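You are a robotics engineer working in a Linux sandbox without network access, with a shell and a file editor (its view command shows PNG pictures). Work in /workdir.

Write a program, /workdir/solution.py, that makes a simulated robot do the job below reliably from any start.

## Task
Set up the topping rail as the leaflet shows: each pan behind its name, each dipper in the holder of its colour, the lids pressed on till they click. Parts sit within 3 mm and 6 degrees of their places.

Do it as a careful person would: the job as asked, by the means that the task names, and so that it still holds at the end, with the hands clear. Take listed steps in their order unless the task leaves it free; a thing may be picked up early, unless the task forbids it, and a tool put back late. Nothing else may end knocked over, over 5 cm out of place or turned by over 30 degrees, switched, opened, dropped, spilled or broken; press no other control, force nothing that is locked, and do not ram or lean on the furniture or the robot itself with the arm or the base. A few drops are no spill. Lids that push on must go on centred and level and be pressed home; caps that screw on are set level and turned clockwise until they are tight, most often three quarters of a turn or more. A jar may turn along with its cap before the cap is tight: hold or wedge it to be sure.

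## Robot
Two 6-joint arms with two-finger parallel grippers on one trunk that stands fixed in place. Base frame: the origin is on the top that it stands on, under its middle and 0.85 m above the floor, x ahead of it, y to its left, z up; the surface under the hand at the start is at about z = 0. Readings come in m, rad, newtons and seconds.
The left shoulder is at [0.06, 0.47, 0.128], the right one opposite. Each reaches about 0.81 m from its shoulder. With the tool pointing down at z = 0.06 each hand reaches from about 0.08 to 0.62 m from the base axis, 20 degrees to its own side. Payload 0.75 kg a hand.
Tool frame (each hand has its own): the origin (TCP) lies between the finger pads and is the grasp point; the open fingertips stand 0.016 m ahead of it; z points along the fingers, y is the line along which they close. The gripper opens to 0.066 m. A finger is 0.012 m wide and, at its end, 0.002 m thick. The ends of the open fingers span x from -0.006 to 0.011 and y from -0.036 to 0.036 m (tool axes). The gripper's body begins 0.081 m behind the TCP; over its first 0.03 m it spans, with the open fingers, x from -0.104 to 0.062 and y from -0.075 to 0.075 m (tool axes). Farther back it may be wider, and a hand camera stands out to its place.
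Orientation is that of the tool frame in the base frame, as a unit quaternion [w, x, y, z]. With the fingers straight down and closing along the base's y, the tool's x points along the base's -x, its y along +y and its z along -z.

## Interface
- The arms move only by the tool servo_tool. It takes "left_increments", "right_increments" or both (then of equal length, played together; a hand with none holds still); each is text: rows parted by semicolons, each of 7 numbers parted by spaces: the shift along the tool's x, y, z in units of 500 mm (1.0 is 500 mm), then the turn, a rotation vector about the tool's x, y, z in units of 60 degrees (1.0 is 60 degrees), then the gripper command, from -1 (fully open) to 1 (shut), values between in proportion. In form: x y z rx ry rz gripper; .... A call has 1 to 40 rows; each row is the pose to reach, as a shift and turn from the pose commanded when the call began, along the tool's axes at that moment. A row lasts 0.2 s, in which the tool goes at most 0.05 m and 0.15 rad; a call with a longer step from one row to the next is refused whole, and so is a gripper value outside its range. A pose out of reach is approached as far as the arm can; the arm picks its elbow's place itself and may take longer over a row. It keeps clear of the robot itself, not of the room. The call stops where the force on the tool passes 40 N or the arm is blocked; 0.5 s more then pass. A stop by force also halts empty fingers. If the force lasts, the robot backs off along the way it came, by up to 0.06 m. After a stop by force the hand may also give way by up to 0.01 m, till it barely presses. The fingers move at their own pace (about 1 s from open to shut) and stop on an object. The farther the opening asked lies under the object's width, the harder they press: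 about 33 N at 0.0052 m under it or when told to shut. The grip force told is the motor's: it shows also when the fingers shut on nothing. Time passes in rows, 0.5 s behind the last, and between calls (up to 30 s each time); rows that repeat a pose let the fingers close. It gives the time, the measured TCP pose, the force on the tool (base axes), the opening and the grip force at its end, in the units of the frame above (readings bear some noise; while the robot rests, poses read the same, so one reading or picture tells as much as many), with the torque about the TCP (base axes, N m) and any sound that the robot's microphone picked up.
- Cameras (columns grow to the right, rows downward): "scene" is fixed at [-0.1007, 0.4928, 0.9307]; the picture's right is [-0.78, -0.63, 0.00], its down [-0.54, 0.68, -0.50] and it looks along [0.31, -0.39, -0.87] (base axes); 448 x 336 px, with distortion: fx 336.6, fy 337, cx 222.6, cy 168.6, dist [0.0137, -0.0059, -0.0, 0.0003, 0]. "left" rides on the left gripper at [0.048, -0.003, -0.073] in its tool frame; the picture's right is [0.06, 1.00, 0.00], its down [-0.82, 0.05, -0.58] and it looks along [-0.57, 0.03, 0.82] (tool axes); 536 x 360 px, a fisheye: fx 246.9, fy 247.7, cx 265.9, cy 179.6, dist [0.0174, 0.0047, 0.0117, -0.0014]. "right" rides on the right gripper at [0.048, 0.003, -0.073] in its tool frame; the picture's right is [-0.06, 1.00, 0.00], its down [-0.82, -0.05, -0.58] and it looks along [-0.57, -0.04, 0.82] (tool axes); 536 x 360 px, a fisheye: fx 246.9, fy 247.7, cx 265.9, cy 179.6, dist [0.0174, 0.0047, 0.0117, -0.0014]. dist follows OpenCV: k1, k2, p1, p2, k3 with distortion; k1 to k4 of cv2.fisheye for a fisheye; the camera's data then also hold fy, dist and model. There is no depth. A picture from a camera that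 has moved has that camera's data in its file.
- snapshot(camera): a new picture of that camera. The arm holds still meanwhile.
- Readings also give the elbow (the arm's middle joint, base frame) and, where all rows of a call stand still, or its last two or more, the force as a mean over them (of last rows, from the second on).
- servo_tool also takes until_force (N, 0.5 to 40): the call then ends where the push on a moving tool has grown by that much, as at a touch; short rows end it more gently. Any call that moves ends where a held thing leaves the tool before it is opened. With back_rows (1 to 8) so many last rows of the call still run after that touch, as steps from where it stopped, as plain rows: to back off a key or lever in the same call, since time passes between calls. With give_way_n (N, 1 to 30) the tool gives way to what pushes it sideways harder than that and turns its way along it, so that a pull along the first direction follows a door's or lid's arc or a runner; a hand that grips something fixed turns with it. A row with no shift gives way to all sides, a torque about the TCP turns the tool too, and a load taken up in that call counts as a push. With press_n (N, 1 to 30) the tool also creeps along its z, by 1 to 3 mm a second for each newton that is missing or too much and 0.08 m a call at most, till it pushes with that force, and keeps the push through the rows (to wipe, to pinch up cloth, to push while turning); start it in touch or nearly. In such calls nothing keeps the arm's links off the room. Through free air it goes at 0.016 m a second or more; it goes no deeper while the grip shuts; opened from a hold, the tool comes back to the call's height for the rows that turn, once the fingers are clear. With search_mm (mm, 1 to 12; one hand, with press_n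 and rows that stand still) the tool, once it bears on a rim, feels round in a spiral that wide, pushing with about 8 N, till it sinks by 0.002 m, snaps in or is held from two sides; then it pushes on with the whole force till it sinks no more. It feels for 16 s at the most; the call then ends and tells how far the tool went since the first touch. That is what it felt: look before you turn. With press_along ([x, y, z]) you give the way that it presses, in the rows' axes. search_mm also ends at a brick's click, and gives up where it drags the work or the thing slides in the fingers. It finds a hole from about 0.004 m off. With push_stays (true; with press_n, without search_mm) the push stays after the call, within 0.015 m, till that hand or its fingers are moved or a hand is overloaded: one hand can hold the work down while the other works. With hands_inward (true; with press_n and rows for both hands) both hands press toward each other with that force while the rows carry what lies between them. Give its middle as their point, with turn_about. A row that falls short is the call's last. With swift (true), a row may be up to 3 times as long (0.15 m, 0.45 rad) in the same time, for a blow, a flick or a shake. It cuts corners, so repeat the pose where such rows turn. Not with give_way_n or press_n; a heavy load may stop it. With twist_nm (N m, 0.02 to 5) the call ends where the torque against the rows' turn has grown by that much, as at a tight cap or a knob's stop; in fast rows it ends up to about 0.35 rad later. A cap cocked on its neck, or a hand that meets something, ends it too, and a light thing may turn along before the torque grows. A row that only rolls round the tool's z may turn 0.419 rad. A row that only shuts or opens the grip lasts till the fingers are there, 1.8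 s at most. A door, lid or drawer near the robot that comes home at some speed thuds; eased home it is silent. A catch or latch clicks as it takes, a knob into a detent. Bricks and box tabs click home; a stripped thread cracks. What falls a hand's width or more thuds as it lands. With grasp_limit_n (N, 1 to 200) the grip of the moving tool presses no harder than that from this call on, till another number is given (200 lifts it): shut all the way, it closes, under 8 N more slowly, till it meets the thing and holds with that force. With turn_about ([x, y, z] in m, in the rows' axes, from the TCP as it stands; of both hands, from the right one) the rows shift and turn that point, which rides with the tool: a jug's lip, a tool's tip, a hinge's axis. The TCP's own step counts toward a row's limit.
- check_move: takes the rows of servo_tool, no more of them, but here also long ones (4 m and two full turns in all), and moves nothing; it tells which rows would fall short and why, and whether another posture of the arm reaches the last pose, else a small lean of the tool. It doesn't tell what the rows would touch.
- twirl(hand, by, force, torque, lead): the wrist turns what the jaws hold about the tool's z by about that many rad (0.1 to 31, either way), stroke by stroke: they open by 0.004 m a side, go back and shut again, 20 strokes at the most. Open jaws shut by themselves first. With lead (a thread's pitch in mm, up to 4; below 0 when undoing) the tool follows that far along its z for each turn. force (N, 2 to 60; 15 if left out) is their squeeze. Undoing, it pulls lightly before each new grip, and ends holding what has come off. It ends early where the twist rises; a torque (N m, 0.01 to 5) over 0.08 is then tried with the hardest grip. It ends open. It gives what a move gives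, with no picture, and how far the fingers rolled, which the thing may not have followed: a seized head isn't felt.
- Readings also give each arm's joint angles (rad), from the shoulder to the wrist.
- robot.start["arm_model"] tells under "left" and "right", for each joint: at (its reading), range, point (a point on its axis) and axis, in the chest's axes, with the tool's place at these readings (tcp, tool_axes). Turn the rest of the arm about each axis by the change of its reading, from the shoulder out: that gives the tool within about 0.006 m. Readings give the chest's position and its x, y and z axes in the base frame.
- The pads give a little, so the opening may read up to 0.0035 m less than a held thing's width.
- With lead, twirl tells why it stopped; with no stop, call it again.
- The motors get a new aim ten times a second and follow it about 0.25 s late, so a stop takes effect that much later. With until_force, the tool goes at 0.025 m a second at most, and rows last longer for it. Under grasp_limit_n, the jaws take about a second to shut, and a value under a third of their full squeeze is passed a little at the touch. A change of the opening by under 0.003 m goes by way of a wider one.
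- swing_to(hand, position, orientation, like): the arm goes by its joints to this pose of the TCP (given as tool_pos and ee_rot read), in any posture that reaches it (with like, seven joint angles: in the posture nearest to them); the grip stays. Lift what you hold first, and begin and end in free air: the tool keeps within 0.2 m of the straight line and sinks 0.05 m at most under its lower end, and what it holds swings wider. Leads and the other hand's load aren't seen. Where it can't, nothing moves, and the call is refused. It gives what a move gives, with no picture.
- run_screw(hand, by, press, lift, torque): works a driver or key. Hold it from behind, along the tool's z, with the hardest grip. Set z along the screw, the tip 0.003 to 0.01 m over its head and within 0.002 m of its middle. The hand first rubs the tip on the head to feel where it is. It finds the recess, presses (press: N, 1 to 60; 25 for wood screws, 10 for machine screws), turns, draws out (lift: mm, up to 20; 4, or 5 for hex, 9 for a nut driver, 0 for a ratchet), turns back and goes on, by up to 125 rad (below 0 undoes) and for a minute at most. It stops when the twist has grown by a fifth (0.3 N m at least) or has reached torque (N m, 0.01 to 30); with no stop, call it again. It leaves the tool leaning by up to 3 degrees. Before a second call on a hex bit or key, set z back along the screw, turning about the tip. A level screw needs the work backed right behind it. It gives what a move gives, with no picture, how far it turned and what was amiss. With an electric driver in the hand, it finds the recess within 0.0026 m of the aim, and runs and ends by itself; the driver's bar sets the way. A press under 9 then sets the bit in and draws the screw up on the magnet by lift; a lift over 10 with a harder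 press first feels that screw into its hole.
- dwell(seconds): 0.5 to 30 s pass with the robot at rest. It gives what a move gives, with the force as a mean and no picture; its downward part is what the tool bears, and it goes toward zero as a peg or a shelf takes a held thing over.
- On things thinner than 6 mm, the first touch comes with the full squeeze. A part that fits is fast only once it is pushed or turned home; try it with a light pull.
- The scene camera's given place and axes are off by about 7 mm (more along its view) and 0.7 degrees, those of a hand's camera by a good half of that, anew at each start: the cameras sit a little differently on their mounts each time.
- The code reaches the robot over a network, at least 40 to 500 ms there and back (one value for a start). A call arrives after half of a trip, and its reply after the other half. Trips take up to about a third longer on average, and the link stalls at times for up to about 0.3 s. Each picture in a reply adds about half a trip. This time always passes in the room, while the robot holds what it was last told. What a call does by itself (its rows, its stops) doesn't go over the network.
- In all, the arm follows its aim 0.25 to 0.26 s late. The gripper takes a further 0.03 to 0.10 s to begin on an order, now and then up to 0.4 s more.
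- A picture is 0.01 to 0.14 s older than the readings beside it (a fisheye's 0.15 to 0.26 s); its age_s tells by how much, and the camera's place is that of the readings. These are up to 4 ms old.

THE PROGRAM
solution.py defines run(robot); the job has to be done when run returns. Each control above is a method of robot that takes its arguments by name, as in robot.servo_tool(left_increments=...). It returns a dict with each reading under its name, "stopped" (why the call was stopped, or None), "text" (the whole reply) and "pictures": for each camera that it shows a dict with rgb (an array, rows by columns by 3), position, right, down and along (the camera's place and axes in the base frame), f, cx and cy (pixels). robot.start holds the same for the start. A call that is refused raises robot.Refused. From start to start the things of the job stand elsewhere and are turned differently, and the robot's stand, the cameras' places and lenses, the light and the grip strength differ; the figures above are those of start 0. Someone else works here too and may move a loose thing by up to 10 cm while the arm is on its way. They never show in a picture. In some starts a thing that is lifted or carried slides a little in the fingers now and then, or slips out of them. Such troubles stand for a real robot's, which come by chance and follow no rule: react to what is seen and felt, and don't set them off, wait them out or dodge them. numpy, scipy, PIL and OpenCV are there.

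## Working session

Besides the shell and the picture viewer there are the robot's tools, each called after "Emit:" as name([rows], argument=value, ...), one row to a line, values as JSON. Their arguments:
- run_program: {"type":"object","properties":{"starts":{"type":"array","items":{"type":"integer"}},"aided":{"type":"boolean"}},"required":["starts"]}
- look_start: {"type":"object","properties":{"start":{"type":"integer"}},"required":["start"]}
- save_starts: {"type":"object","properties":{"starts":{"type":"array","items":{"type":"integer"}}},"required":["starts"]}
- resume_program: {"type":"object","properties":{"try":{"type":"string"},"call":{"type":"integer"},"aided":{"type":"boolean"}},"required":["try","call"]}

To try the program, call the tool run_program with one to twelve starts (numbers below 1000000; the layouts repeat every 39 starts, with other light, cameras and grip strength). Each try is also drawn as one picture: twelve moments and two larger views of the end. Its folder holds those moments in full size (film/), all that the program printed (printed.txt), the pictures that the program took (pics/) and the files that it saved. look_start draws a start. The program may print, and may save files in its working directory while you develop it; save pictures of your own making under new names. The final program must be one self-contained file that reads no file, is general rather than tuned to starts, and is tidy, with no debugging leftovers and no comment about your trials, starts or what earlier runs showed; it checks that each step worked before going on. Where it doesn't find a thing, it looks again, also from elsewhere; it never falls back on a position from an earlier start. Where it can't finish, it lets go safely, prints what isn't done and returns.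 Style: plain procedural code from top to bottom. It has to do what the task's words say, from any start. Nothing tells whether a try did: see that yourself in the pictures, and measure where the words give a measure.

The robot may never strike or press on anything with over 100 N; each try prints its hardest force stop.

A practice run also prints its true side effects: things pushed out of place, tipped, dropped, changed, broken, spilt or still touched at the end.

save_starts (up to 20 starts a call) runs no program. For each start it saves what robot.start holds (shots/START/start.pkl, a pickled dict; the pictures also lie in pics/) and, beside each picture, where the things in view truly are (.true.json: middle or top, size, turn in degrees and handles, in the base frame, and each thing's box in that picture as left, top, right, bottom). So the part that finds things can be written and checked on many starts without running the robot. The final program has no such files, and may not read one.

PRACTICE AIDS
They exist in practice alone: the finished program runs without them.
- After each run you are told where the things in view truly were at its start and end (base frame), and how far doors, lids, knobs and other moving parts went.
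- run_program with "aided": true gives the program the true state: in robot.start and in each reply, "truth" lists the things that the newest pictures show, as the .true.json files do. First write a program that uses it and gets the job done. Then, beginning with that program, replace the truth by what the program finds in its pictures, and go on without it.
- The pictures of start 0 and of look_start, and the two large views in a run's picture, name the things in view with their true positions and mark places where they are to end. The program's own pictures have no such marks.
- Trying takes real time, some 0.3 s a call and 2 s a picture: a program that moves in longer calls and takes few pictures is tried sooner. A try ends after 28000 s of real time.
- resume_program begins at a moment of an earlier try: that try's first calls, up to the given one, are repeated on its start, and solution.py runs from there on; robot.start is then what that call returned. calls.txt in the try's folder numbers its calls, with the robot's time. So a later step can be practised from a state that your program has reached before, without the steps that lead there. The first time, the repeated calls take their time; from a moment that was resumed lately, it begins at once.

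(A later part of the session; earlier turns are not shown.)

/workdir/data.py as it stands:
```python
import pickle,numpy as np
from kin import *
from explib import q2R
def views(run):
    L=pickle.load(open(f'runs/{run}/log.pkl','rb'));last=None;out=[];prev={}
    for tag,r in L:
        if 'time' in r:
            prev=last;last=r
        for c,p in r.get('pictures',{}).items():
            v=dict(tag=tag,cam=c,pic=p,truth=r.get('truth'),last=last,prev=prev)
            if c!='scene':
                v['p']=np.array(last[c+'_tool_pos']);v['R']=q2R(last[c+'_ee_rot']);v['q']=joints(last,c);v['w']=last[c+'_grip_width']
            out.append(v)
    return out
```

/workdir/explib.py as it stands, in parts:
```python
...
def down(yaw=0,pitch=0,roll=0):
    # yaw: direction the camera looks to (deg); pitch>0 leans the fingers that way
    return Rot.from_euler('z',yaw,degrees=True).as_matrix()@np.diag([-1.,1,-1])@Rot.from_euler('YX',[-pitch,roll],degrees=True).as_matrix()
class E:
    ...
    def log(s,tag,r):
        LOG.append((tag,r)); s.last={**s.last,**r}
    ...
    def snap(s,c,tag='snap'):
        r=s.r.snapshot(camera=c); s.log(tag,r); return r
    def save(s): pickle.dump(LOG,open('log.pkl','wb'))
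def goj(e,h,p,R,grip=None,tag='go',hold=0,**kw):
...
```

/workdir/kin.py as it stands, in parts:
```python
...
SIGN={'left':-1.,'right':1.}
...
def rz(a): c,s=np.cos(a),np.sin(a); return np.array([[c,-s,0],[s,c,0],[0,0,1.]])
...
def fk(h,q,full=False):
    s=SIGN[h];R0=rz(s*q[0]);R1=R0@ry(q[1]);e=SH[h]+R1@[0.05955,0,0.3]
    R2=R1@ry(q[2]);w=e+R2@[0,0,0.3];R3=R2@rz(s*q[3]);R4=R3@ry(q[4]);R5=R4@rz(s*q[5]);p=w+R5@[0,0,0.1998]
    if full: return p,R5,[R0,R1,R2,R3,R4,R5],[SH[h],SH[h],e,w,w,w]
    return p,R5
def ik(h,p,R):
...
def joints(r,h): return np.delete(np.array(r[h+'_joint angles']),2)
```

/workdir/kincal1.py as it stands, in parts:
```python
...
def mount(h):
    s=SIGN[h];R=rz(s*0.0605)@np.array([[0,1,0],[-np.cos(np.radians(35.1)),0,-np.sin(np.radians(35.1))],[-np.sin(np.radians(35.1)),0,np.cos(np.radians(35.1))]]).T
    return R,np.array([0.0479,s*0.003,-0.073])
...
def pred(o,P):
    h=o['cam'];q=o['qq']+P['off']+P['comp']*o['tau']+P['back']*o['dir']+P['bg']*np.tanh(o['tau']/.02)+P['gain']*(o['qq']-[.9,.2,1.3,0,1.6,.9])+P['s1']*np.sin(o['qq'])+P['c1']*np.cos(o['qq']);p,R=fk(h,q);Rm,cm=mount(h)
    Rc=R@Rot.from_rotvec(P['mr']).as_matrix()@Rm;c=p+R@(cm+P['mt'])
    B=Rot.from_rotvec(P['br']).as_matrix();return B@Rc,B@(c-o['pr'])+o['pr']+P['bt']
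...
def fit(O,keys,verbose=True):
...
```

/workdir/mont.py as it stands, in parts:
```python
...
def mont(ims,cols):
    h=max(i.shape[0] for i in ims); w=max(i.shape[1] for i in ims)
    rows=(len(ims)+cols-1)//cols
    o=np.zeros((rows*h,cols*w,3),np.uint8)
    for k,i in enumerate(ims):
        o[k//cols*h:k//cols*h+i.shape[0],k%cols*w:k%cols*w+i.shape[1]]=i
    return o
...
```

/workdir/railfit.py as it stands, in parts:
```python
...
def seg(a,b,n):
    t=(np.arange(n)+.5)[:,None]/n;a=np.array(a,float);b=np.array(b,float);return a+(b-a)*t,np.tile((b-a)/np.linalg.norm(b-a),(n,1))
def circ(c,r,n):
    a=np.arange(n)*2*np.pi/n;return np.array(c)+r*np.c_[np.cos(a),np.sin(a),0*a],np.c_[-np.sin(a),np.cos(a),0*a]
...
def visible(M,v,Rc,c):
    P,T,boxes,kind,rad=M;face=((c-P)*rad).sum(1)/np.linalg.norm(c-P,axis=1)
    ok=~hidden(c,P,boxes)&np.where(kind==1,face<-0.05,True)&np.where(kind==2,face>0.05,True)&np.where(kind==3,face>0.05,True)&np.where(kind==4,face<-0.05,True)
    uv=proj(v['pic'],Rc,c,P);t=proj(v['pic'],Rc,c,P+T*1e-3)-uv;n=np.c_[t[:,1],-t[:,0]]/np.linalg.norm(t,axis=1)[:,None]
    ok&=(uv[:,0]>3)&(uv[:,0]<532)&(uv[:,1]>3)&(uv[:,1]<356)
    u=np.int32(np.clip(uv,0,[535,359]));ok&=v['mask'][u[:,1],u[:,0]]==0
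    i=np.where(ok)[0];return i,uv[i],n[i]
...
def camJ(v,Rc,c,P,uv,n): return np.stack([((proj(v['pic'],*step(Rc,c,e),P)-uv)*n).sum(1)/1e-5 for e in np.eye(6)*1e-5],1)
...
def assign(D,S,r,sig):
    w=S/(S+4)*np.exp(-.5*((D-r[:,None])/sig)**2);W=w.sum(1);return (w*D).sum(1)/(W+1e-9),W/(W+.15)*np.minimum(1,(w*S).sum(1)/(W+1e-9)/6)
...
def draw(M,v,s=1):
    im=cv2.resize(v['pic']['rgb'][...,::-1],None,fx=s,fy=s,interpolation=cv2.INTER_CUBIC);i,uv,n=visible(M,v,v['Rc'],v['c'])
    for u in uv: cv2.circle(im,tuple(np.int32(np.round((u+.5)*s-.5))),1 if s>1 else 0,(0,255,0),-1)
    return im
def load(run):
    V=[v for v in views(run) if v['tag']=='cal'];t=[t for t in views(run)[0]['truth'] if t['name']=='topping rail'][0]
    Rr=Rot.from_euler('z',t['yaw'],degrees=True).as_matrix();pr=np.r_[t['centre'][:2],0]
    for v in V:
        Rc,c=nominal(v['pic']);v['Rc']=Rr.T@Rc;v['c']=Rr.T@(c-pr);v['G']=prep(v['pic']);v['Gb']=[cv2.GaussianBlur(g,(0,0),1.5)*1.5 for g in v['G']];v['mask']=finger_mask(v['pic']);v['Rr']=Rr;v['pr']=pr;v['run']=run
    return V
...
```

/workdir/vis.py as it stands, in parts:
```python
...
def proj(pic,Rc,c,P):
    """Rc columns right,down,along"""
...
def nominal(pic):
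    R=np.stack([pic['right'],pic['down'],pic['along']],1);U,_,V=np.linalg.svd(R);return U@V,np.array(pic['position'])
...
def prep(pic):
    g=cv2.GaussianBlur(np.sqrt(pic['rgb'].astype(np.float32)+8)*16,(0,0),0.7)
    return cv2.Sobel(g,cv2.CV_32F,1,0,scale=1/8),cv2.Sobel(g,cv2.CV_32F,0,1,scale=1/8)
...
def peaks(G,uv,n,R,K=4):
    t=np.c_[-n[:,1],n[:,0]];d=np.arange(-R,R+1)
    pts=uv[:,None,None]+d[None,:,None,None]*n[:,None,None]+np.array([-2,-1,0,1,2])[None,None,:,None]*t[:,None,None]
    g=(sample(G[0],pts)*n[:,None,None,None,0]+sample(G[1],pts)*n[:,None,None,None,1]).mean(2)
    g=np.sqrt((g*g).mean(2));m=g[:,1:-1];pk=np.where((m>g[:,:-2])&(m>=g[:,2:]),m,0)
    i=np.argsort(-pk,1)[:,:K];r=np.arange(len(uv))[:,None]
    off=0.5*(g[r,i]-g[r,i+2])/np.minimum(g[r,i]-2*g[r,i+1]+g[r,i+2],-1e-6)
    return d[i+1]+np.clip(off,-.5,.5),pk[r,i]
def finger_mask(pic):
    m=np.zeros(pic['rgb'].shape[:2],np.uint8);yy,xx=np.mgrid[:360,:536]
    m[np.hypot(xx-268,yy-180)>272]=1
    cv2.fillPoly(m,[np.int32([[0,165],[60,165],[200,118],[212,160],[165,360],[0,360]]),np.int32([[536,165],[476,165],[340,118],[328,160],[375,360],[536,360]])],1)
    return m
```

View /workdir/v/a.png

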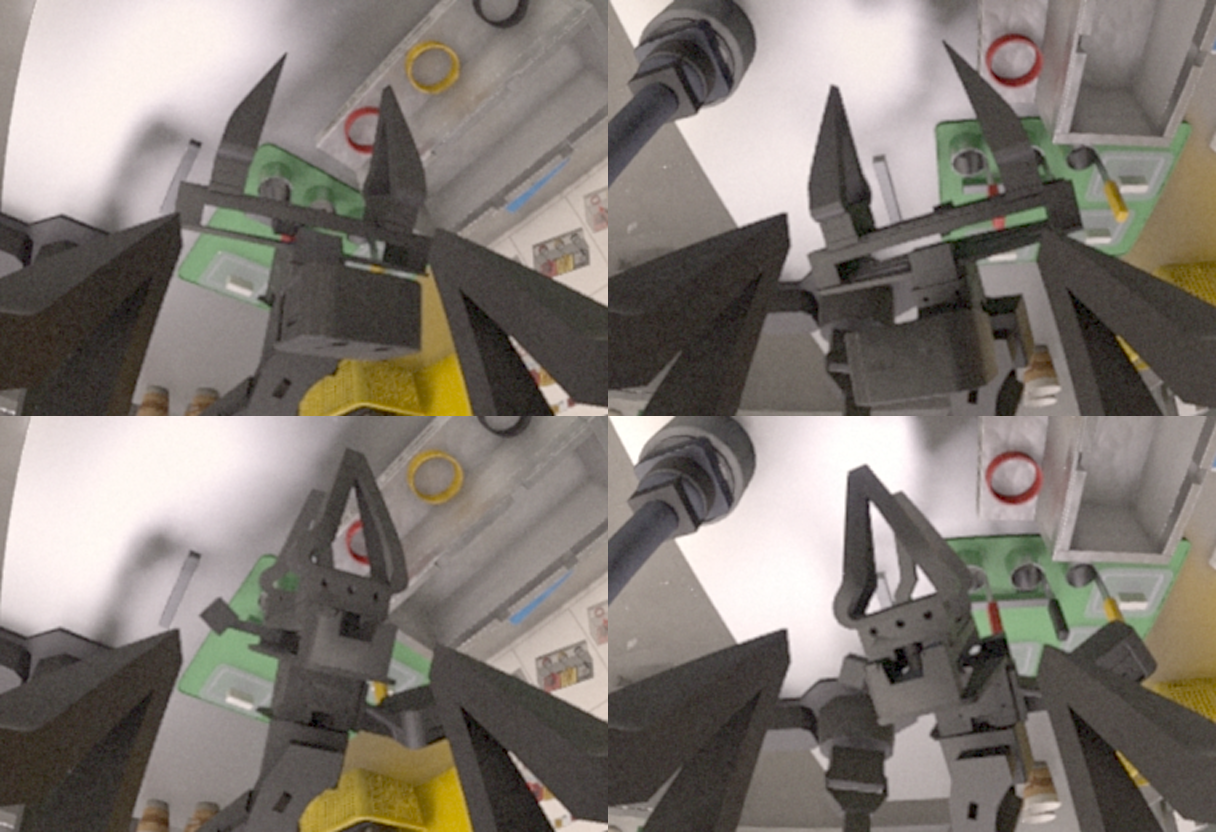

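View /workdir/v/b.png

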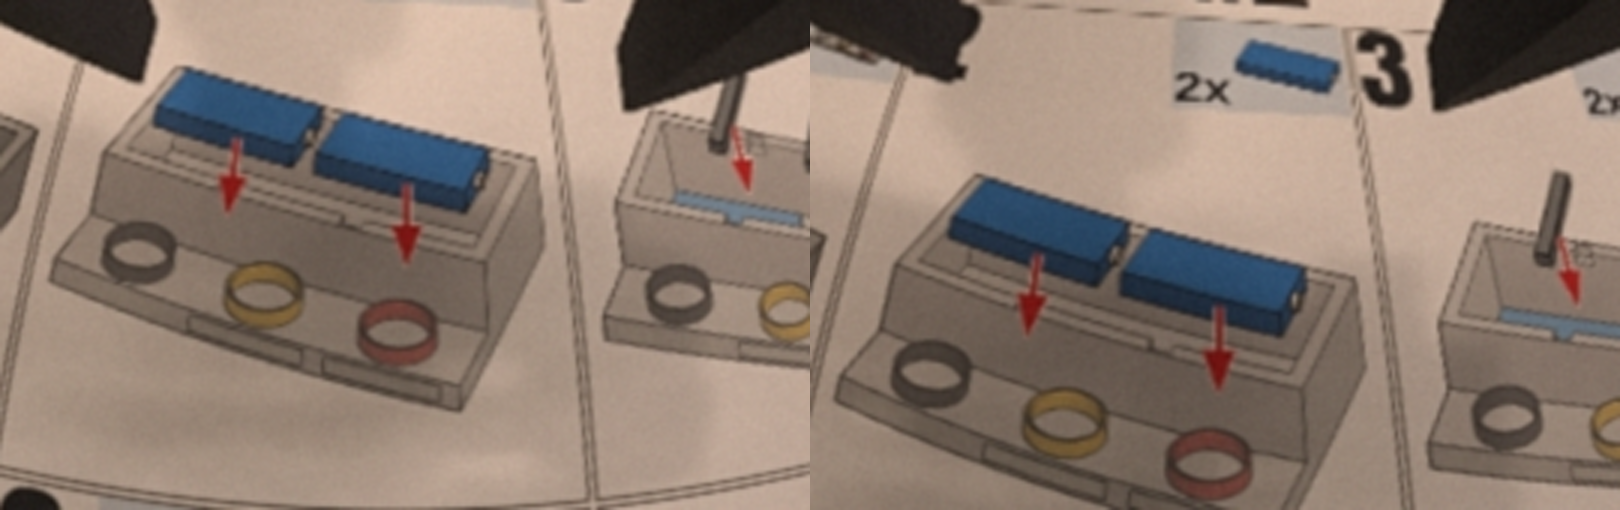

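```bash
cd /workdir; cat > cal0.py <<'E'
# calibrated camera poses for start 0
from kincal1 import *
import os,cv2
from data import views
from vis import *
from explib import q2R
if not os.path.exists('P0.pkl'):
    PP={}
    for h in ('left','right'):
        O=[o for o in C if o['run']=='005_start0' and o['cam']==h and o['score']>.6]
        P,E=fit(O,['off','mr','mt','bt','br']);O=[o for o,e in zip(O,E) if np.linalg.norm(e[:3])<.003]
        PP[h]=fit(O,['off','mr','mt','bt','br'])[0]
    pickle.dump(PP,open('P0.pkl','wb'))
PP=pickle.load(open('P0.pkl','rb'))
def truecam(v):
    h=v['cam'];Rm,cm=mount(h);Rn,cn=nominal(v['pic']);R=Rn@Rm.T;q=ik(h,cn-R@cm,R)
    return pred(dict(cam=h,qq=q,tau=0*q,dir=0*q,pr=np.array([.335,.041,0])),PP[h])
def truetool(h,q):
    P=PP[h];p,R=fk(h,q+P['off']);B=Rot.from_rotvec(P['br']).as_matrix();pr=np.array([.335,.041,0]);return B@(p-pr)+pr+P['bt'],B@R
def ortho(v,o,a,b,ra,rb,res,grid=.01):
    Rc,c=v.get('pose') or truecam(v);A,B=np.meshgrid(np.arange(*ra,res),np.arange(*rb,res));uv=proj(v['pic'],Rc,c,o+A[...,None]*a+B[...,None]*b).astype(np.float32)
    im=cv2.remap(v['pic']['rgb'][...,::-1],uv,None,cv2.INTER_CUBIC);im=np.uint8(255*(im/255.)**.6)
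    if grid:
        for x in np.arange(np.ceil(ra[0]/grid),ra[1]/grid):
            for y in np.arange(np.ceil(rb[0]/grid),rb[1]/grid):
                cv2.circle(im,(int(round((x*grid-ra[0])/res)),int(round((y*grid-rb[0])/res))),2 if x==0 or y==0 else 1,(0,0,255) if x==0 or y==0 else (0,255,0),-1)
    return im
E
python3 - <<'E'
from cal0 import *;from mont import mont
V=views('006_start0');ims=[]
for i in (36,37):
    p,R=truetool('right',joints(V[i]['last'],'right'));c=truecam(V[i])[1];print(R.T@(c-p))
    ims.append(ortho(V[i],p,R[:,1],-R[:,2],(-.09,.09),(-.03,.13),.0003))
for i in (38,39):
    p,R=truetool('right',joints(V[i]['last'],'right'));c=R.T@(truecam(V[i])[1]-p);print(c)
    ims.append(ortho(V[i],p+R[:,1]*.036*np.sign(c[1]),R[:,0],-R[:,2],(-.11,.07),(-.03,.13),.0003))
cv2.imwrite('v/a.png',mont(ims,2))
n=np.array([.0-.891,0.016,.454]);u=np.array([-.017,-1,0]);w=np.cross(n,u)
ims=[ortho(V[i],np.array([.559+.51*.17,.10,.17]),u,-w,(-.06,.06),(-.045,.045),.00015,0) for i in (3,5)]
cv2.imwrite('v/b.png',mont(ims,2))
E
```

```text
  [] chi 0.64 tcp mm [0.41 0.49 0.5 ] deg [0.09 0.16 0.05]
    off[ 1.34  0.22 -0.1  -3.08 -1.47  1.37] mr[-0.04 -0.38 -0.01] mt[ 2.66 -2.72 -0.8 ] bt[-1.09  0.45 -0.  ] br[ 0.   -0.    0.98]
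  [] chi 0.64 tcp mm [0.41 0.49 0.5 ] deg [0.09 0.16 0.05]
    off[ 1.34  0.22 -0.1  -3.08 -1.47  1.37] mr[-0.04 -0.38 -0.01] mt[ 2.66 -2.72 -0.8 ] bt[-1.09  0.45 -0.  ] br[ 0.   -0.    0.98]
  [] chi 0.87 tcp mm [0.94 0.48 0.8 ] deg [0.11 0.22 0.07]
    off[-0.29 -0.45 -0.09  2.34 -1.04  0.4 ] mr[-0.42  0.03  0.06] mt[ 5.24 -2.31 -4.88] bt[-0.69 -3.55  0.  ] br[0.   0.   0.32]
  [] chi 0.85 tcp mm [0.65 0.54 0.67] deg [0.11 0.2  0.06]
    off[-0.28 -0.42 -0.14  2.34 -1.02  0.42] mr[-0.43  0.03  0.06] mt[ 5.23 -2.38 -4.82] bt[-0.69 -3.79  0.  ] br[0.   0.   0.33]
[-0.23  0.06 -0.09]
[-0.22 -0.05 -0.06]
[ 0.05  0.22 -0.09]
[-0.05  0.22 -0.06]
```

View /workdir/v/a.png

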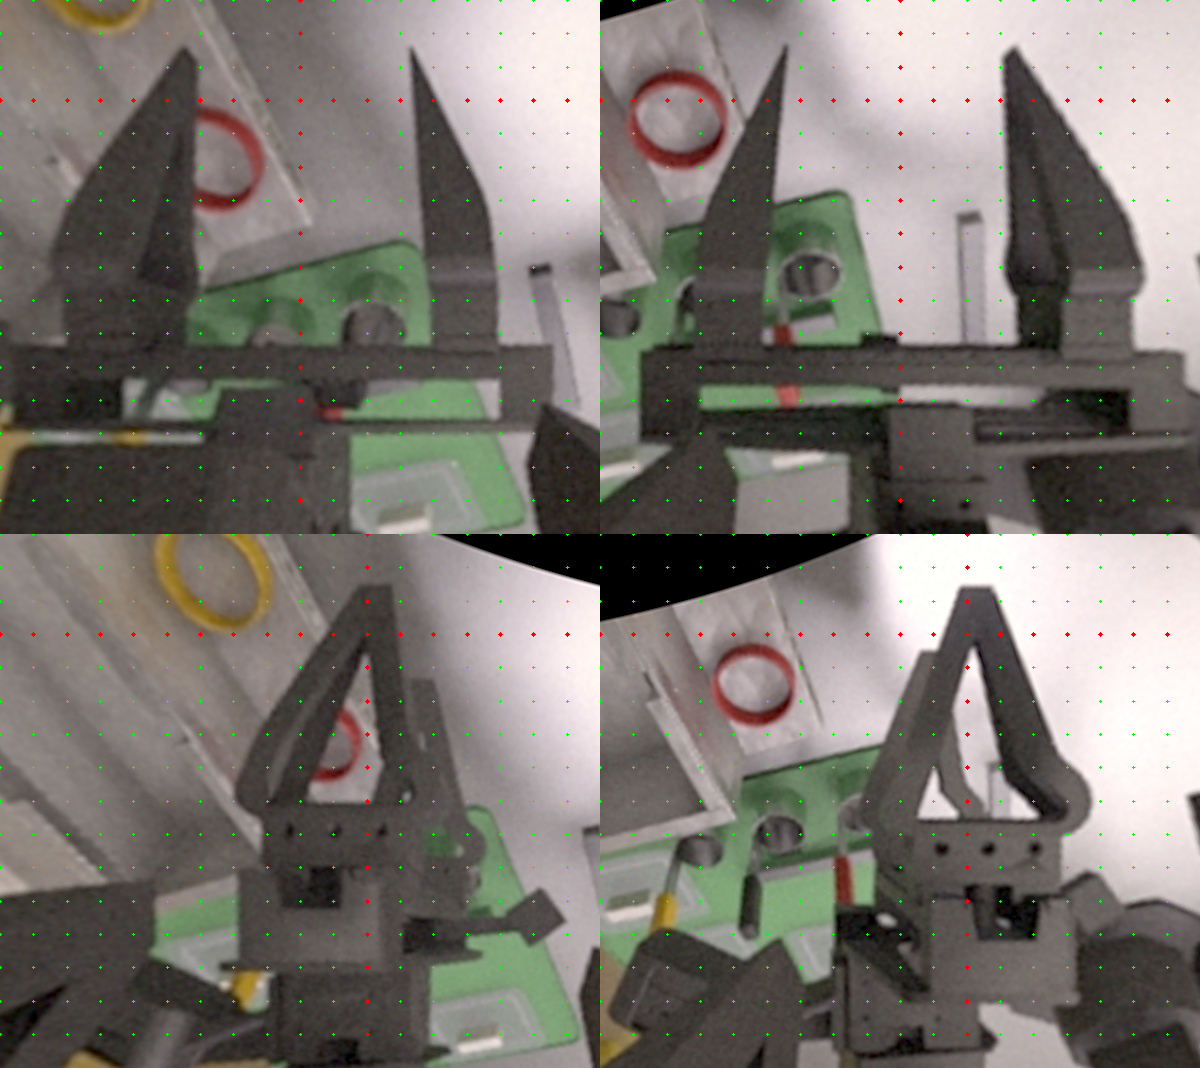

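View /workdir/v/b.png

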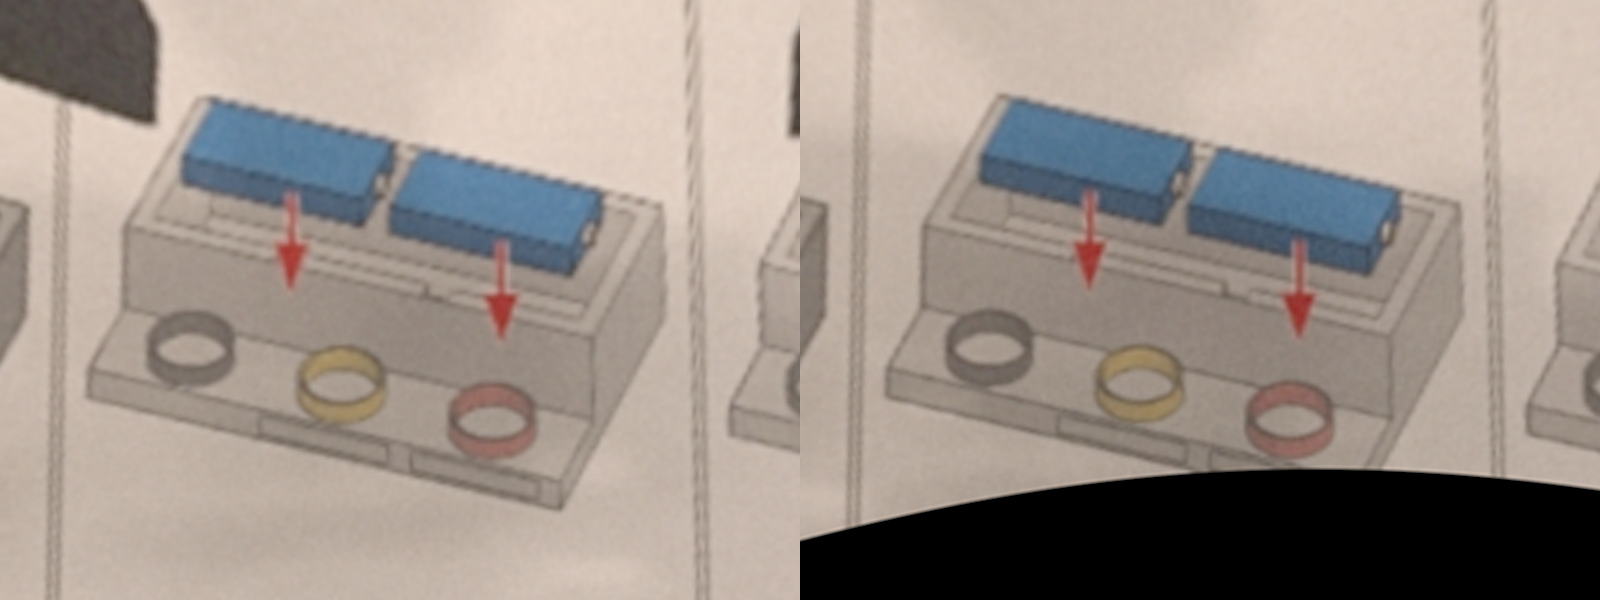

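```bash
cd /workdir; cat > leaf.py <<'E'
from cal0 import *;from mont import mont
from scipy.optimize import minimize
from scipy.ndimage import map_coordinates
V=views('006_start0')
n=np.array([.0-.891,0.016,.454]);u=np.array([-.017,-1,0]);w=np.cross(n,u)
L,Li,yb,ybi,yf,yfi,H,zl,yl=.1405,.129,.088,.0757,-.0334,-.0213,.085,.022,-.088
def pts(E): return np.vstack([np.array(a)+(np.array(b)-a)*np.linspace(.05,.95,40)[:,None] for a,b in E])
def pr(x,P): q=np.c_[P,np.ones(len(P))]@np.r_[x,1].reshape(3,4).T;return q[:,:2]/q[:,2:]
ims=[]
for i,y0,sh,panel in ((3,.10,(0,0),2),(5,.10,(-1,-1),2),(7,0.0,None,3)):
    im=np.uint8(np.mean([ortho(V[k],np.array([.559+.51*.17,y0,.17]),u,-w,(-.06,.06),(-.045,.045),.00015,0) for k in (i,i+1)],0))
    g=np.log(im.astype(np.float32).max(2)+5);rid=lambda s:cv2.GaussianBlur(g,(0,0),s*2)-cv2.GaussianBlur(g,(0,0),s)
    E=[([-L,yf,H],[L,yf,H]),([-L,yf,H],[-L,yb,H]),([L,yf,H],[L,yb,H]),([-L,yf,H],[-L,yf,zl]),([L,yf,H],[L,yf,zl]),([L,yb,H],[L,yb,0]),([-L,yl,zl],[L,yl,zl]),([-L,yl,0],[L,yl,0]),([-L,yl,zl],[-L,yf,zl]),([L,yl,zl],[L,yf,zl]),([L,yl,0],[L,yb,0]),([-L,yl,0],[-L,yl,zl]),([L,yl,0],[L,yl,zl]),([.11,yb,H],[L,yb,H]),([-L,yf,zl],[L,yf,zl])]
    P=pts(E);x0=np.array([1645,615,-30,380,384,-1062,-1333,357,0,0,0.]);sc=np.array([100,100,100,10,100,100,100,10,.1,.1,.1])
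    score=lambda R,uv:-map_coordinates(R,uv[:,::-1].T,order=1,mode='nearest').mean()*100
    R=rid(4);b=min(((score(R,pr(x0,P)+[a,c]),a,c) for a in range(-80,80,3) for c in range(-60,60,3)));x=x0.copy();x[3]+=b[1];x[7]+=b[2]
    for s in (5,3,2): R=rid(s);x=x+sc*minimize(lambda d:score(R,pr(x+d*sc,P)),np.zeros(11),method='BFGS',options=dict(eps=1e-2)).x
    def pack(c,l,z,y=.0272,h=.027): 
        a,b=c-l,c+l;return [([a,y-h,z],[b,y-h,z]),([a,y+h,z],[b,y+h,z]),([a,y-h,z],[a,y+h,z]),([b,y-h,z],[b,y+h,z]),([a,y-h,z-.022],[b,y-h,z-.022]),([a,y-h,z],[a,y-h,z-.022]),([b,y-h,z],[b,y-h,z-.022])]
    if panel==2:
        f=lambda p:pts(pack(p[0],p[2],p[3])+pack(p[1],p[2],p[3]))
        z=min(np.arange(.08,.15,.001),key=lambda z:score(R,pr(x,f([-.063,.063,.055,z]))))
        p=minimize(lambda p:score(R,pr(x,f(p/1e3))),[-63,63,55,z*1e3],method='Nelder-Mead').x;print(p);Q=f(p/1e3)
    else:
        Q=pts([pack(c,.055,.028)[k] for c in (-.063,.063) for k in (1,2,3)])
    for a in pr(x,np.vstack([P[::3],Q[::3]])): cv2.circle(im,tuple(np.int32(np.round(a))),1,(0,255,0),-1)
    ims.append(im[50:530,50:720])
cv2.imwrite('v/b.png',mont(ims[::2],2))
E
python3 leaf.py
```

```text
[-62.58  62.62  54.05 120.01]
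[-59.97  66.3   57.3  109.2 ]
```

View /workdir/v/b.png

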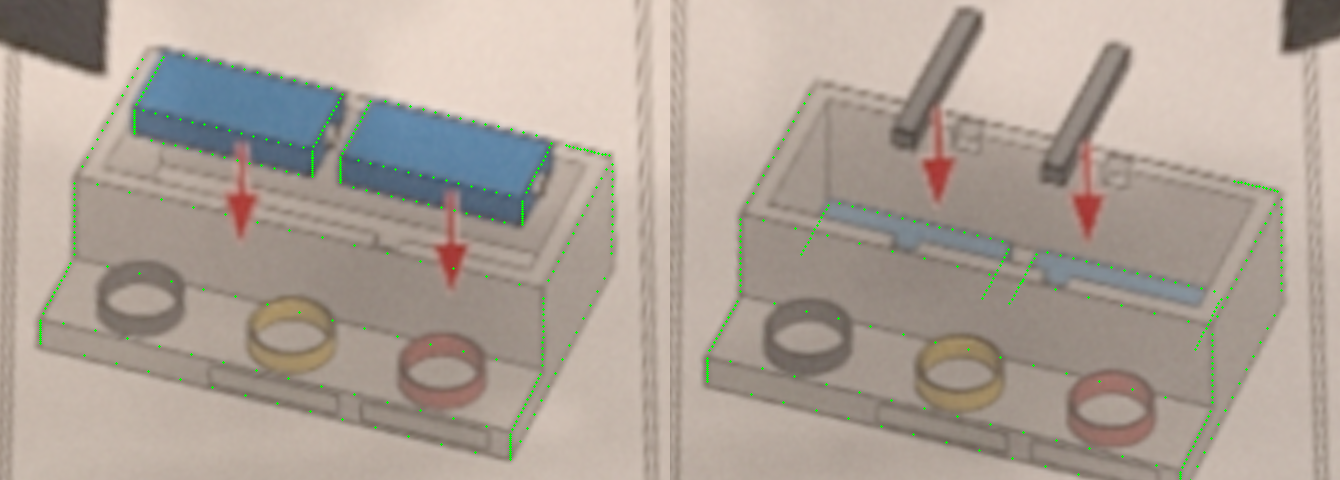

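```bash
cd /workdir
python3 - <<'E'
from cal0 import *;from mont import mont
V=views('006_start0')
def crop(v,P,r=75,s=2.6):
    uv=proj(v['pic'],*truecam(v),np.array(P));im=cv2.getRectSubPix(v['pic']['rgb'][...,::-1].copy(),(2*r,2*r),tuple(map(float,uv)));return cv2.resize(np.uint8(255*(im/255.)**.7),None,fx=s,fy=s,interpolation=cv2.INTER_CUBIC)
ims=[crop(V[i],[.421,.324,.035],95,2.1) for i in (9,10,12,14)]+[crop(V[i],[.244,.435,.035],95,2.1) for i in (16,)]+[crop(V[i],[.292,-.344,.015],95,2.1) for i in (22,23,26)]+[crop(V[i],[.238,-.162,.06],95,2.1) for i in (28,29,30)]+[crop(V[33],[.144,-.228,.007],95,2.1)]
cv2.imwrite('v/a.png',mont(ims,4))
E
```

```text
(no output)
```

View /workdir/v/a.png

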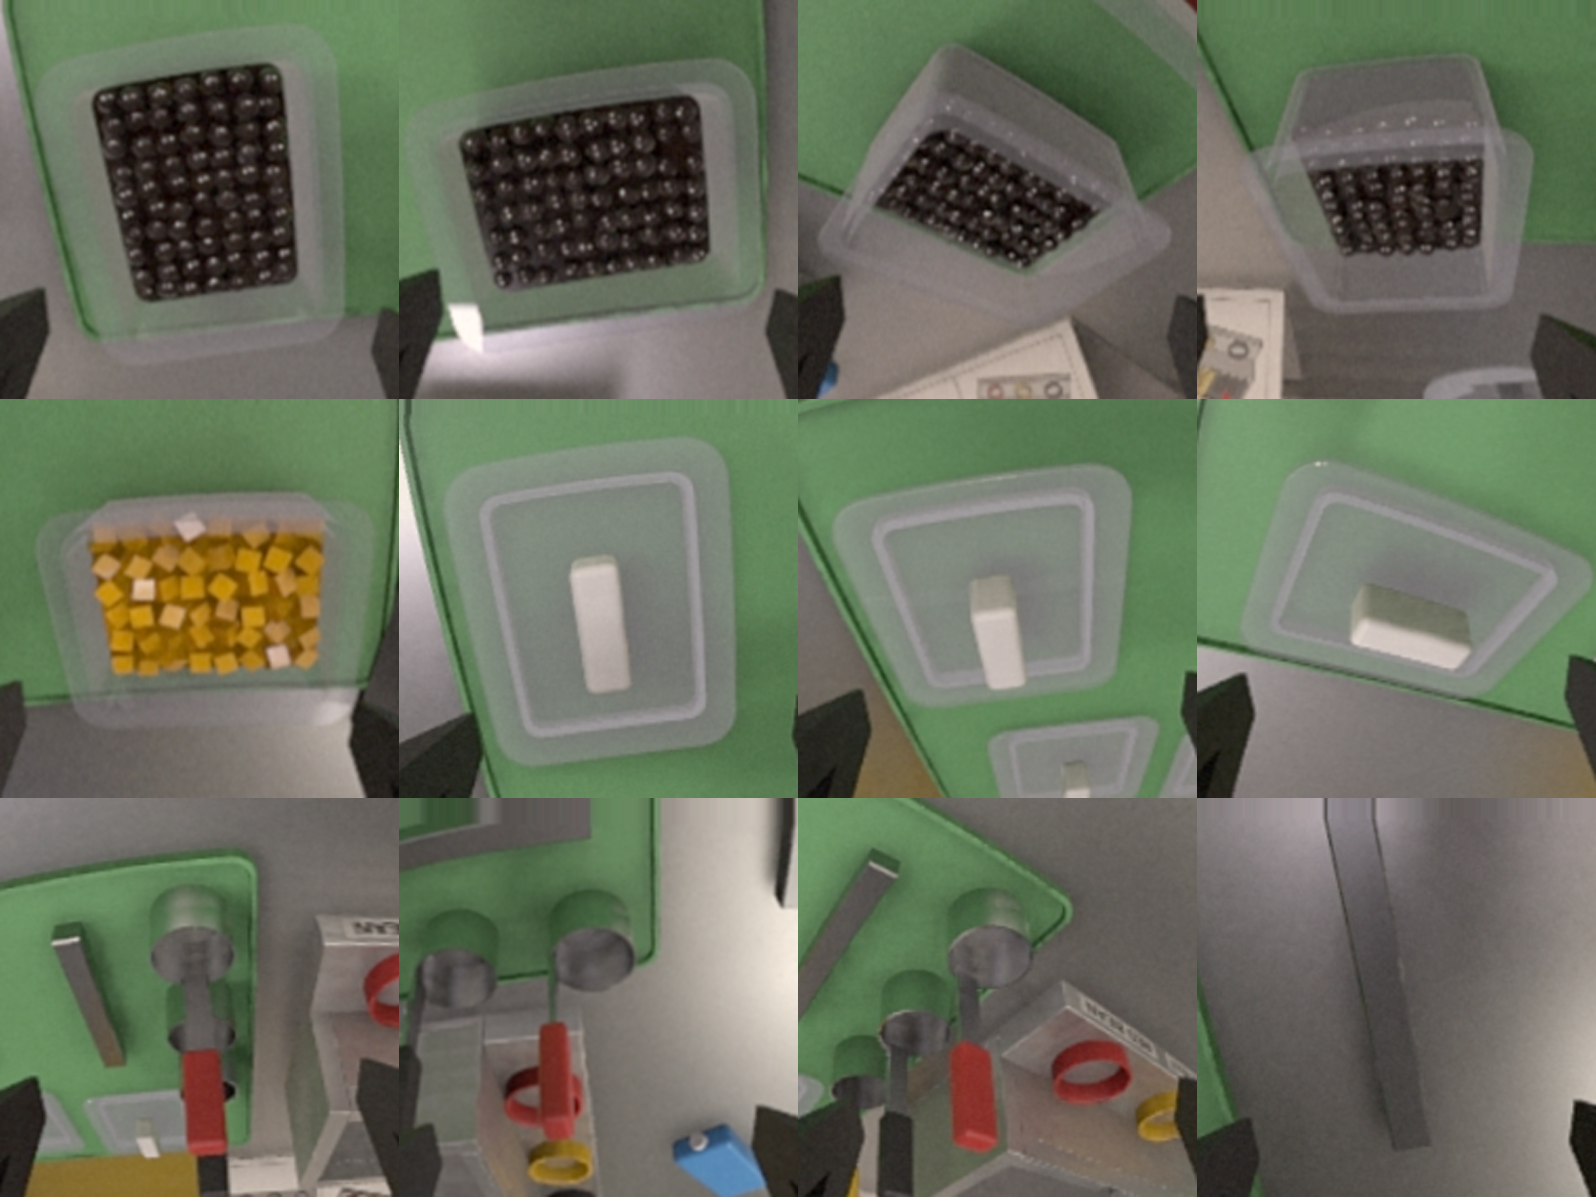

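```bash
cd /workdir; cat > partfit.py <<'E'
from cal0 import *;from mont import mont
import railfit as rf
from railfit import seg,circ,camJ,assign,step
def rrect(a,b,r,z,n=14,c=(0,0)):
    E=[seg([-a+r,s*b,z],[a-r,s*b,z],n) for s in (-1,1)]+[seg([s*a,-b+r,z],[s*a,b-r,z],n) for s in (-1,1)]
    for k,(sx,sy) in enumerate(((1,1),(-1,1),(-1,-1),(1,-1))):
        t=k*np.pi/2+np.array([.25,.5,.75])*np.pi/2;E.append((np.c_[sx*(a-r)+r*np.cos(t),sy*(b-r)+r*np.sin(t),0*t+z],np.c_[-np.sin(t),np.cos(t),0*t]))
    return [(p+[c[0],c[1],0],t) for p,t in E]
def box(lo,hi,n=8):
    E=[]
    for k in range(3):
        i,j=(k+1)%3,(k+2)%3
        for u in (lo,hi):
            for w in (lo,hi):
                a=np.zeros(3);a[i]=u[i];a[j]=w[j];b=a.copy();a[k]=lo[k];b[k]=hi[k];E.append(seg(a,b,n[k]))
    return E
def fin(E,boxes,g):
    P=np.vstack([e[0] for e in E]);R=rz(g['th']*20);return P@R.T+[g['x'],g['y'],0],np.vstack([e[1] for e in E])@R.T,[(np.array(a)+[g['x'],g['y'],0],np.array(b)+[g['x'],g['y'],0]) for a,b in boxes],np.zeros(len(P)),P*0
def pan(g): return fin(rrect(g['a'],g['b'],g['r'],g['z'])+rrect(g['ai'],g['bi'],g['ri'],g['zi'])+rrect(g['ab'],g['bb'],g['rb'],0),[],g)
def lid(g):
    lo,hi=[-g['ha'],-g['hb'],g['z']],[g['ha'],g['hb'],g['hz']]
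    return fin(rrect(g['a'],g['b'],g['r'],g['z'])+rrect(g['ao'],g['bo'],g['ro'],g['zo'])+rrect(g['ai'],g['bi'],g['ri'],g['zo'])+box(lo,hi,(3,10,4)),[(lo,hi)],g)
def dip(g):
    lo,hi=[-g['ha'],g['h0'],g['z0']],[g['ha'],g['h1'],g['z1']]
    return fin([circ([0,g['cy'],g['zc']],g['r'],30),circ([0,g['cy'],0],g['rb'],30)]+box(lo,hi,(4,3,12))+[seg([s*g['sa'],g['sy'],.035],[s*g['sa'],g['sy'],g['z0']],8) for s in (-1,1)],[(lo,hi),([-.013,-.015,0],[.013,.011,.025])],g)
def ice(g):
    lo,hi=[g['x0'],-g['b'],0],[g['x1'],g['b'],g['z']];return fin(box(lo,hi,(20,10,4)),[(lo,hi)],g)
V=views('006_start0');Z=dict(x=0,y=0,th=0)
jobs=[('pan',pan,dict(a=.044,b=.054,r=.012,z=.053,ai=.0345,bi=.0445,ri=.005,zi=.053,ab=.031,bb=.041,rb=.005),[.421,.324,.006],-78),
('pan2',pan,dict(a=.044,b=.054,r=.012,z=.053,ai=.0345,bi=.0445,ri=.005,zi=.053,ab=.031,bb=.041,rb=.005),[.244,.435,.006],-82),
('lid',lid,dict(a=.044,b=.054,r=.012,z=.008,ao=.034,bo=.044,ro=.005,zo=.002,ai=.031,bi=.041,ri=.003,ha=.006,hb=.02,hz=.028),[.292,-.344,.006],-89),
('dip',dip,dict(cy=-.002,zc=.028,r=.019,rb=.018,ha=.007,h0=.012,h1=.021,z0=.075,z1=.115,sa=.005,sy=.0165),[.238,-.162,.006],-89),
('ice',ice,dict(x0=-.057,x1=.051,b=.027,z=.022),[.133,.103,0],-58)]
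ims=[]
for tag,f,g,pr,yaw in jobs:
    g={**g,**Z};W=[v for v in V if v['tag']==tag];Rr=rz(np.radians(yaw))
    for v in W:
        Rc,c=truecam(v);v['Rc']=Rr.T@Rc;v['c']=Rr.T@(c-pr);v['G']=prep(v['pic']);v['mask']=finger_mask(v['pic'])
    for free,sigs in ((['x','y'],(5,4,3,2)),([k for k in g if not(tag in('dip','ice') and k in 'xy')],(3,2,2,1.5,1.5,1,1,1,.8,.8))):
      for sig in sigs:
        M=f(g);dM=[f({**g,k:g[k]+1e-5})[0] for k in free];A=np.eye(len(free))/.002**2;b=np.zeros(len(free))
        for v in W:
            i,uv,n=rf.visible(M,v,v['Rc'],v['c']);D,S=peaks(v['G'],uv,n,int(2.5*sig+2));J=camJ(v,v['Rc'],v['c'],M[0][i],uv,n)[:,:3];d,w=assign(D,S*2,0*uv[:,0],sig)
            K=np.stack([((proj(v['pic'],v['Rc'],v['c'],P[i])-uv)*n).sum(1)/1e-5 for P in dM],1)
            H=np.linalg.inv(J.T@(J*w[:,None])+np.eye(3)/.0001**2);B=K.T@(J*w[:,None])
            A+=K.T@(K*w[:,None])-B@H@B.T;b+=K.T@(w*d)-B@H@J.T@(w*d)
        x=np.linalg.solve(A,b);g={**g,**{k:g[k]+d for k,d in zip(free,x)}}
    print(tag,{k:round(float(x)*1e3,1) for k,x in g.items()})
    for v in (W[1],W[-1]) if tag!='pan2' else ():
        im=rf.draw(f(g),v,2);u=proj(v['pic'],v['Rc'],v['c'],f(g)[0].mean(0))*2;ims.append(cv2.getRectSubPix(im,(380,380),tuple(map(float,u))))
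cv2.imwrite('v/a.png',mont(ims,4))
E
python3 partfit.py
```

```text
pan {'a': 44.4, 'b': 53.9, 'r': 13.3, 'z': 51.6, 'ai': 33.9, 'bi': 44.5, 'ri': 1.7, 'zi': 56.0, 'ab': 31.7, 'bb': 42.6, 'rb': 7.1, 'x': -1.3, 'y': -2.3, 'th': 0.3}
pan2 {'a': 44.3, 'b': 54.4, 'r': 13.8, 'z': 51.3, 'ai': 34.2, 'bi': 44.8, 'ri': 8.6, 'zi': 53.9, 'ab': 30.7, 'bb': 38.4, 'rb': -1.6, 'x': -0.5, 'y': -3.2, 'th': 0.0}
lid {'a': 44.2, 'b': 54.4, 'r': 13.6, 'z': 9.9, 'ao': 34.3, 'bo': 40.7, 'ro': 2.4, 'zo': 3.7, 'ai': 30.9, 'bi': 40.7, 'ri': 4.9, 'ha': 6.5, 'hb': 19.4, 'hz': 28.2, 'x': 0.3, 'y': 5.5, 'th': 0.2}
dip {'cy': -0.5, 'zc': 30.4, 'r': 18.4, 'rb': 18.6, 'ha': 7.5, 'h0': 11.9, 'h1': 21.5, 'z0': 72.1, 'z1': 114.8, 'sa': 6.2, 'sy': 15.6, 'x': 0.5, 'y': 1.3, 'th': -1.4}
ice {'x0': -56.8, 'x1': 49.0, 'b': 25.0, 'z': 24.4, 'x': 2.1, 'y': -0.8, 'th': 0.8}
```

View /workdir/v/a.png

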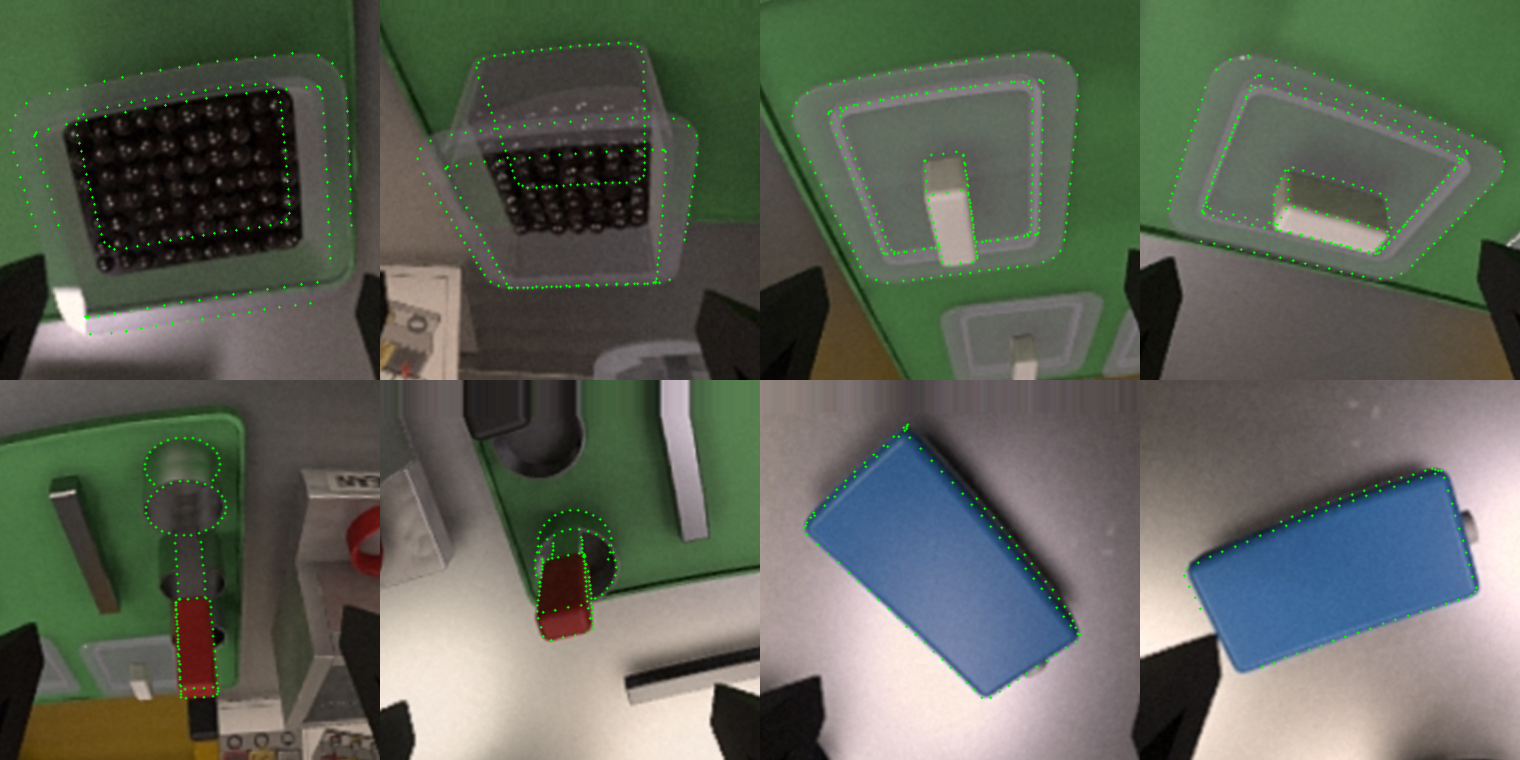

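```bash
cd /workdir
cat > exp4.py <<'E'
SURVEY={'left':[(0.28,0.06,0.40,0,-20),(0.37,0.12,0.30,20,0),(0.36,0.30,0.34,0,-15),(0.25,0.40,0.34,0,-15),(0.17,0.25,0.33,-60,-25),(0.10,0.24,0.33,-130,-20),(0.17,0.06,0.33,-160,-20),(0.33,0.09,0.30,-110,-15)],
 'right':[(0.28,-0.10,0.40,0,-20),(0.38,-0.13,0.30,-20,0),(0.47,-0.32,0.33,0,-10),(0.40,-0.56,0.33,0,-15),(0.28,-0.52,0.33,-20,-20),(0.28,-0.32,0.33,30,-20),(0.12,-0.28,0.33,130,-20),(0.14,-0.10,0.33,160,-20),(0.33,-0.13,0.30,110,-15)]}
def campose(x,y,z,yaw,pitch):
    R=down(yaw,pitch);return np.array([x,y,z])-R@[0.048,0,-0.073],R
def run(robot):
    e=E(robot);T={}
    rng=np.random.default_rng(int(abs(robot.start['pictures']['scene']['position'][0])*1e4))
    try:
        for h,o in (('left','right'),('right','left')):
            goj(e,o,[0.28,-0.33*SIGN[o],0.33],down(0))
            for s in SURVEY[h]:
                goj(e,h,*campose(*s),hold=2);r=e.snap(h,'scan')
                for t in r['truth']+robot.start['truth']: T[(t['name'],tuple(t['centre']))]=t
            parts=[t for t in T.values() if any(k in t['name'] for k in ('pan','ice','bar','dipper')) and t['centre'][0]<0.47 and t['centre'][0]>0.1 and t['centre'][1]*SIGN[h]<0.03]
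            rng.shuffle(parts)
            for t in sorted(parts[:5],key=lambda t:t['centre'][0]):
                for k in range(30):
                    R=down(t['yaw']+90*rng.integers(4),rng.uniform(-10,15));p=np.array(t['centre'])-R@[0.02,0,0.09]
                    p[2]=max(p[2],0.15 if h=='right' else 0.125);q=ik(h,p,R)
                    if q is not None and q[2]>0.5 and abs(q[5])<2.9 and np.hypot(*(p+R@[-.1,0,-.1])[:2])>0.12 and (p+R@[-.1,0,-.1])[0]<0.5:
                        goj(e,h,np.r_[e.cmd[h][0][:2],max(0.2,e.cmd[h][0][2]-0.05)],e.cmd[h][1]) if ik(h,np.r_[e.cmd[h][0][:2],max(0.2,e.cmd[h][0][2]-0.05)],e.cmd[h][1]) is not None else 0
                        goj(e,h,p,R,hold=2);e.snap(h,'close');break
            goj(e,h,[0.28,-0.2*SIGN[h],0.28],down(0))
    finally:
        e.save()
E
cat kin.py explib.py exp4.py > solution.py; python3 - <<'E'
from solution import *
for h in SURVEY:
    for s in SURVEY[h]: q=ik(h,*campose(*s));print(h,s,None if q is None else np.round(q,2))
E
```

```text
left (0.28, 0.06, 0.4, 0, -20) None
left (0.37, 0.12, 0.3, 20, 0) [ 0.75  0.49  0.87 -0.    1.78  1.1 ]
left (0.36, 0.3, 0.34, 0, -15) [0.42 0.2  1.24 0.11 1.94 0.45]
left (0.25, 0.4, 0.34, 0, -15) [ 0.25 -0.27  1.78  0.07  1.88  0.27]
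left (0.17, 0.25, 0.33, -60, -25) [ 1.09 -0.05  1.65  0.02  1.99  0.05]
left (0.1, 0.24, 0.33, -130, -20) [ 1.63 -0.2   1.78 -0.21  1.84 -0.67]
left (0.17, 0.06, 0.33, -160, -20) [ 1.51  0.29  1.17 -0.34  1.78 -1.34]
left (0.33, 0.09, 0.3, -110, -15) [ 1.08  0.63  0.69 -0.21  1.99 -0.91]
right (0.28, -0.1, 0.4, 0, -20) None
right (0.38, -0.13, 0.3, -20, 0) [0.73 0.49 0.87 0.   1.78 1.07]
right (0.47, -0.32, 0.33, 0, -10) [0.3  0.62 0.58 0.06 2.11 0.33]
right (0.4, -0.56, 0.33, 0, -15) [-0.21  0.25  1.21 -0.06  1.95 -0.23]
right (0.28, -0.52, 0.33, -20, -20) [-0.26 -0.15  1.73  0.03  1.92  0.1 ]
right (0.28, -0.32, 0.33, 30, -20) [ 0.58 -0.02  1.57  0.02  1.93  0.06]
right (0.12, -0.28, 0.33, 130, -20) [ 1.56 -0.33  1.9  -0.23  1.84 -0.74]
right (0.14, -0.1, 0.33, 160, -20) [ 1.58  0.14  1.38 -0.33  1.74 -1.25]
right (0.33, -0.13, 0.3, 110, -15) [ 1.04  0.44  1.   -0.21  1.86 -0.92]
```

```bash
cd /workdir; sed -i 's/(0.28,0.06,0.40,0,-20)/(0.27,0.10,0.35,0,-15)/; s/(0.28,-0.10,0.40,0,-20)/(0.27,-0.11,0.35,0,-15)/' exp4.py; cat kin.py explib.py exp4.py > solution.py; python3 - <<'E'
from solution import *
for h in SURVEY: print(ik(h,*campose(*SURVEY[h][0])))
E
```

```text
[0.90739164 0.44278434 0.83551912 0.22797607 2.01653828 0.99019754]
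[0.89405538 0.4032019  0.89946439 0.22332138 1.99566013 0.97041056]
```

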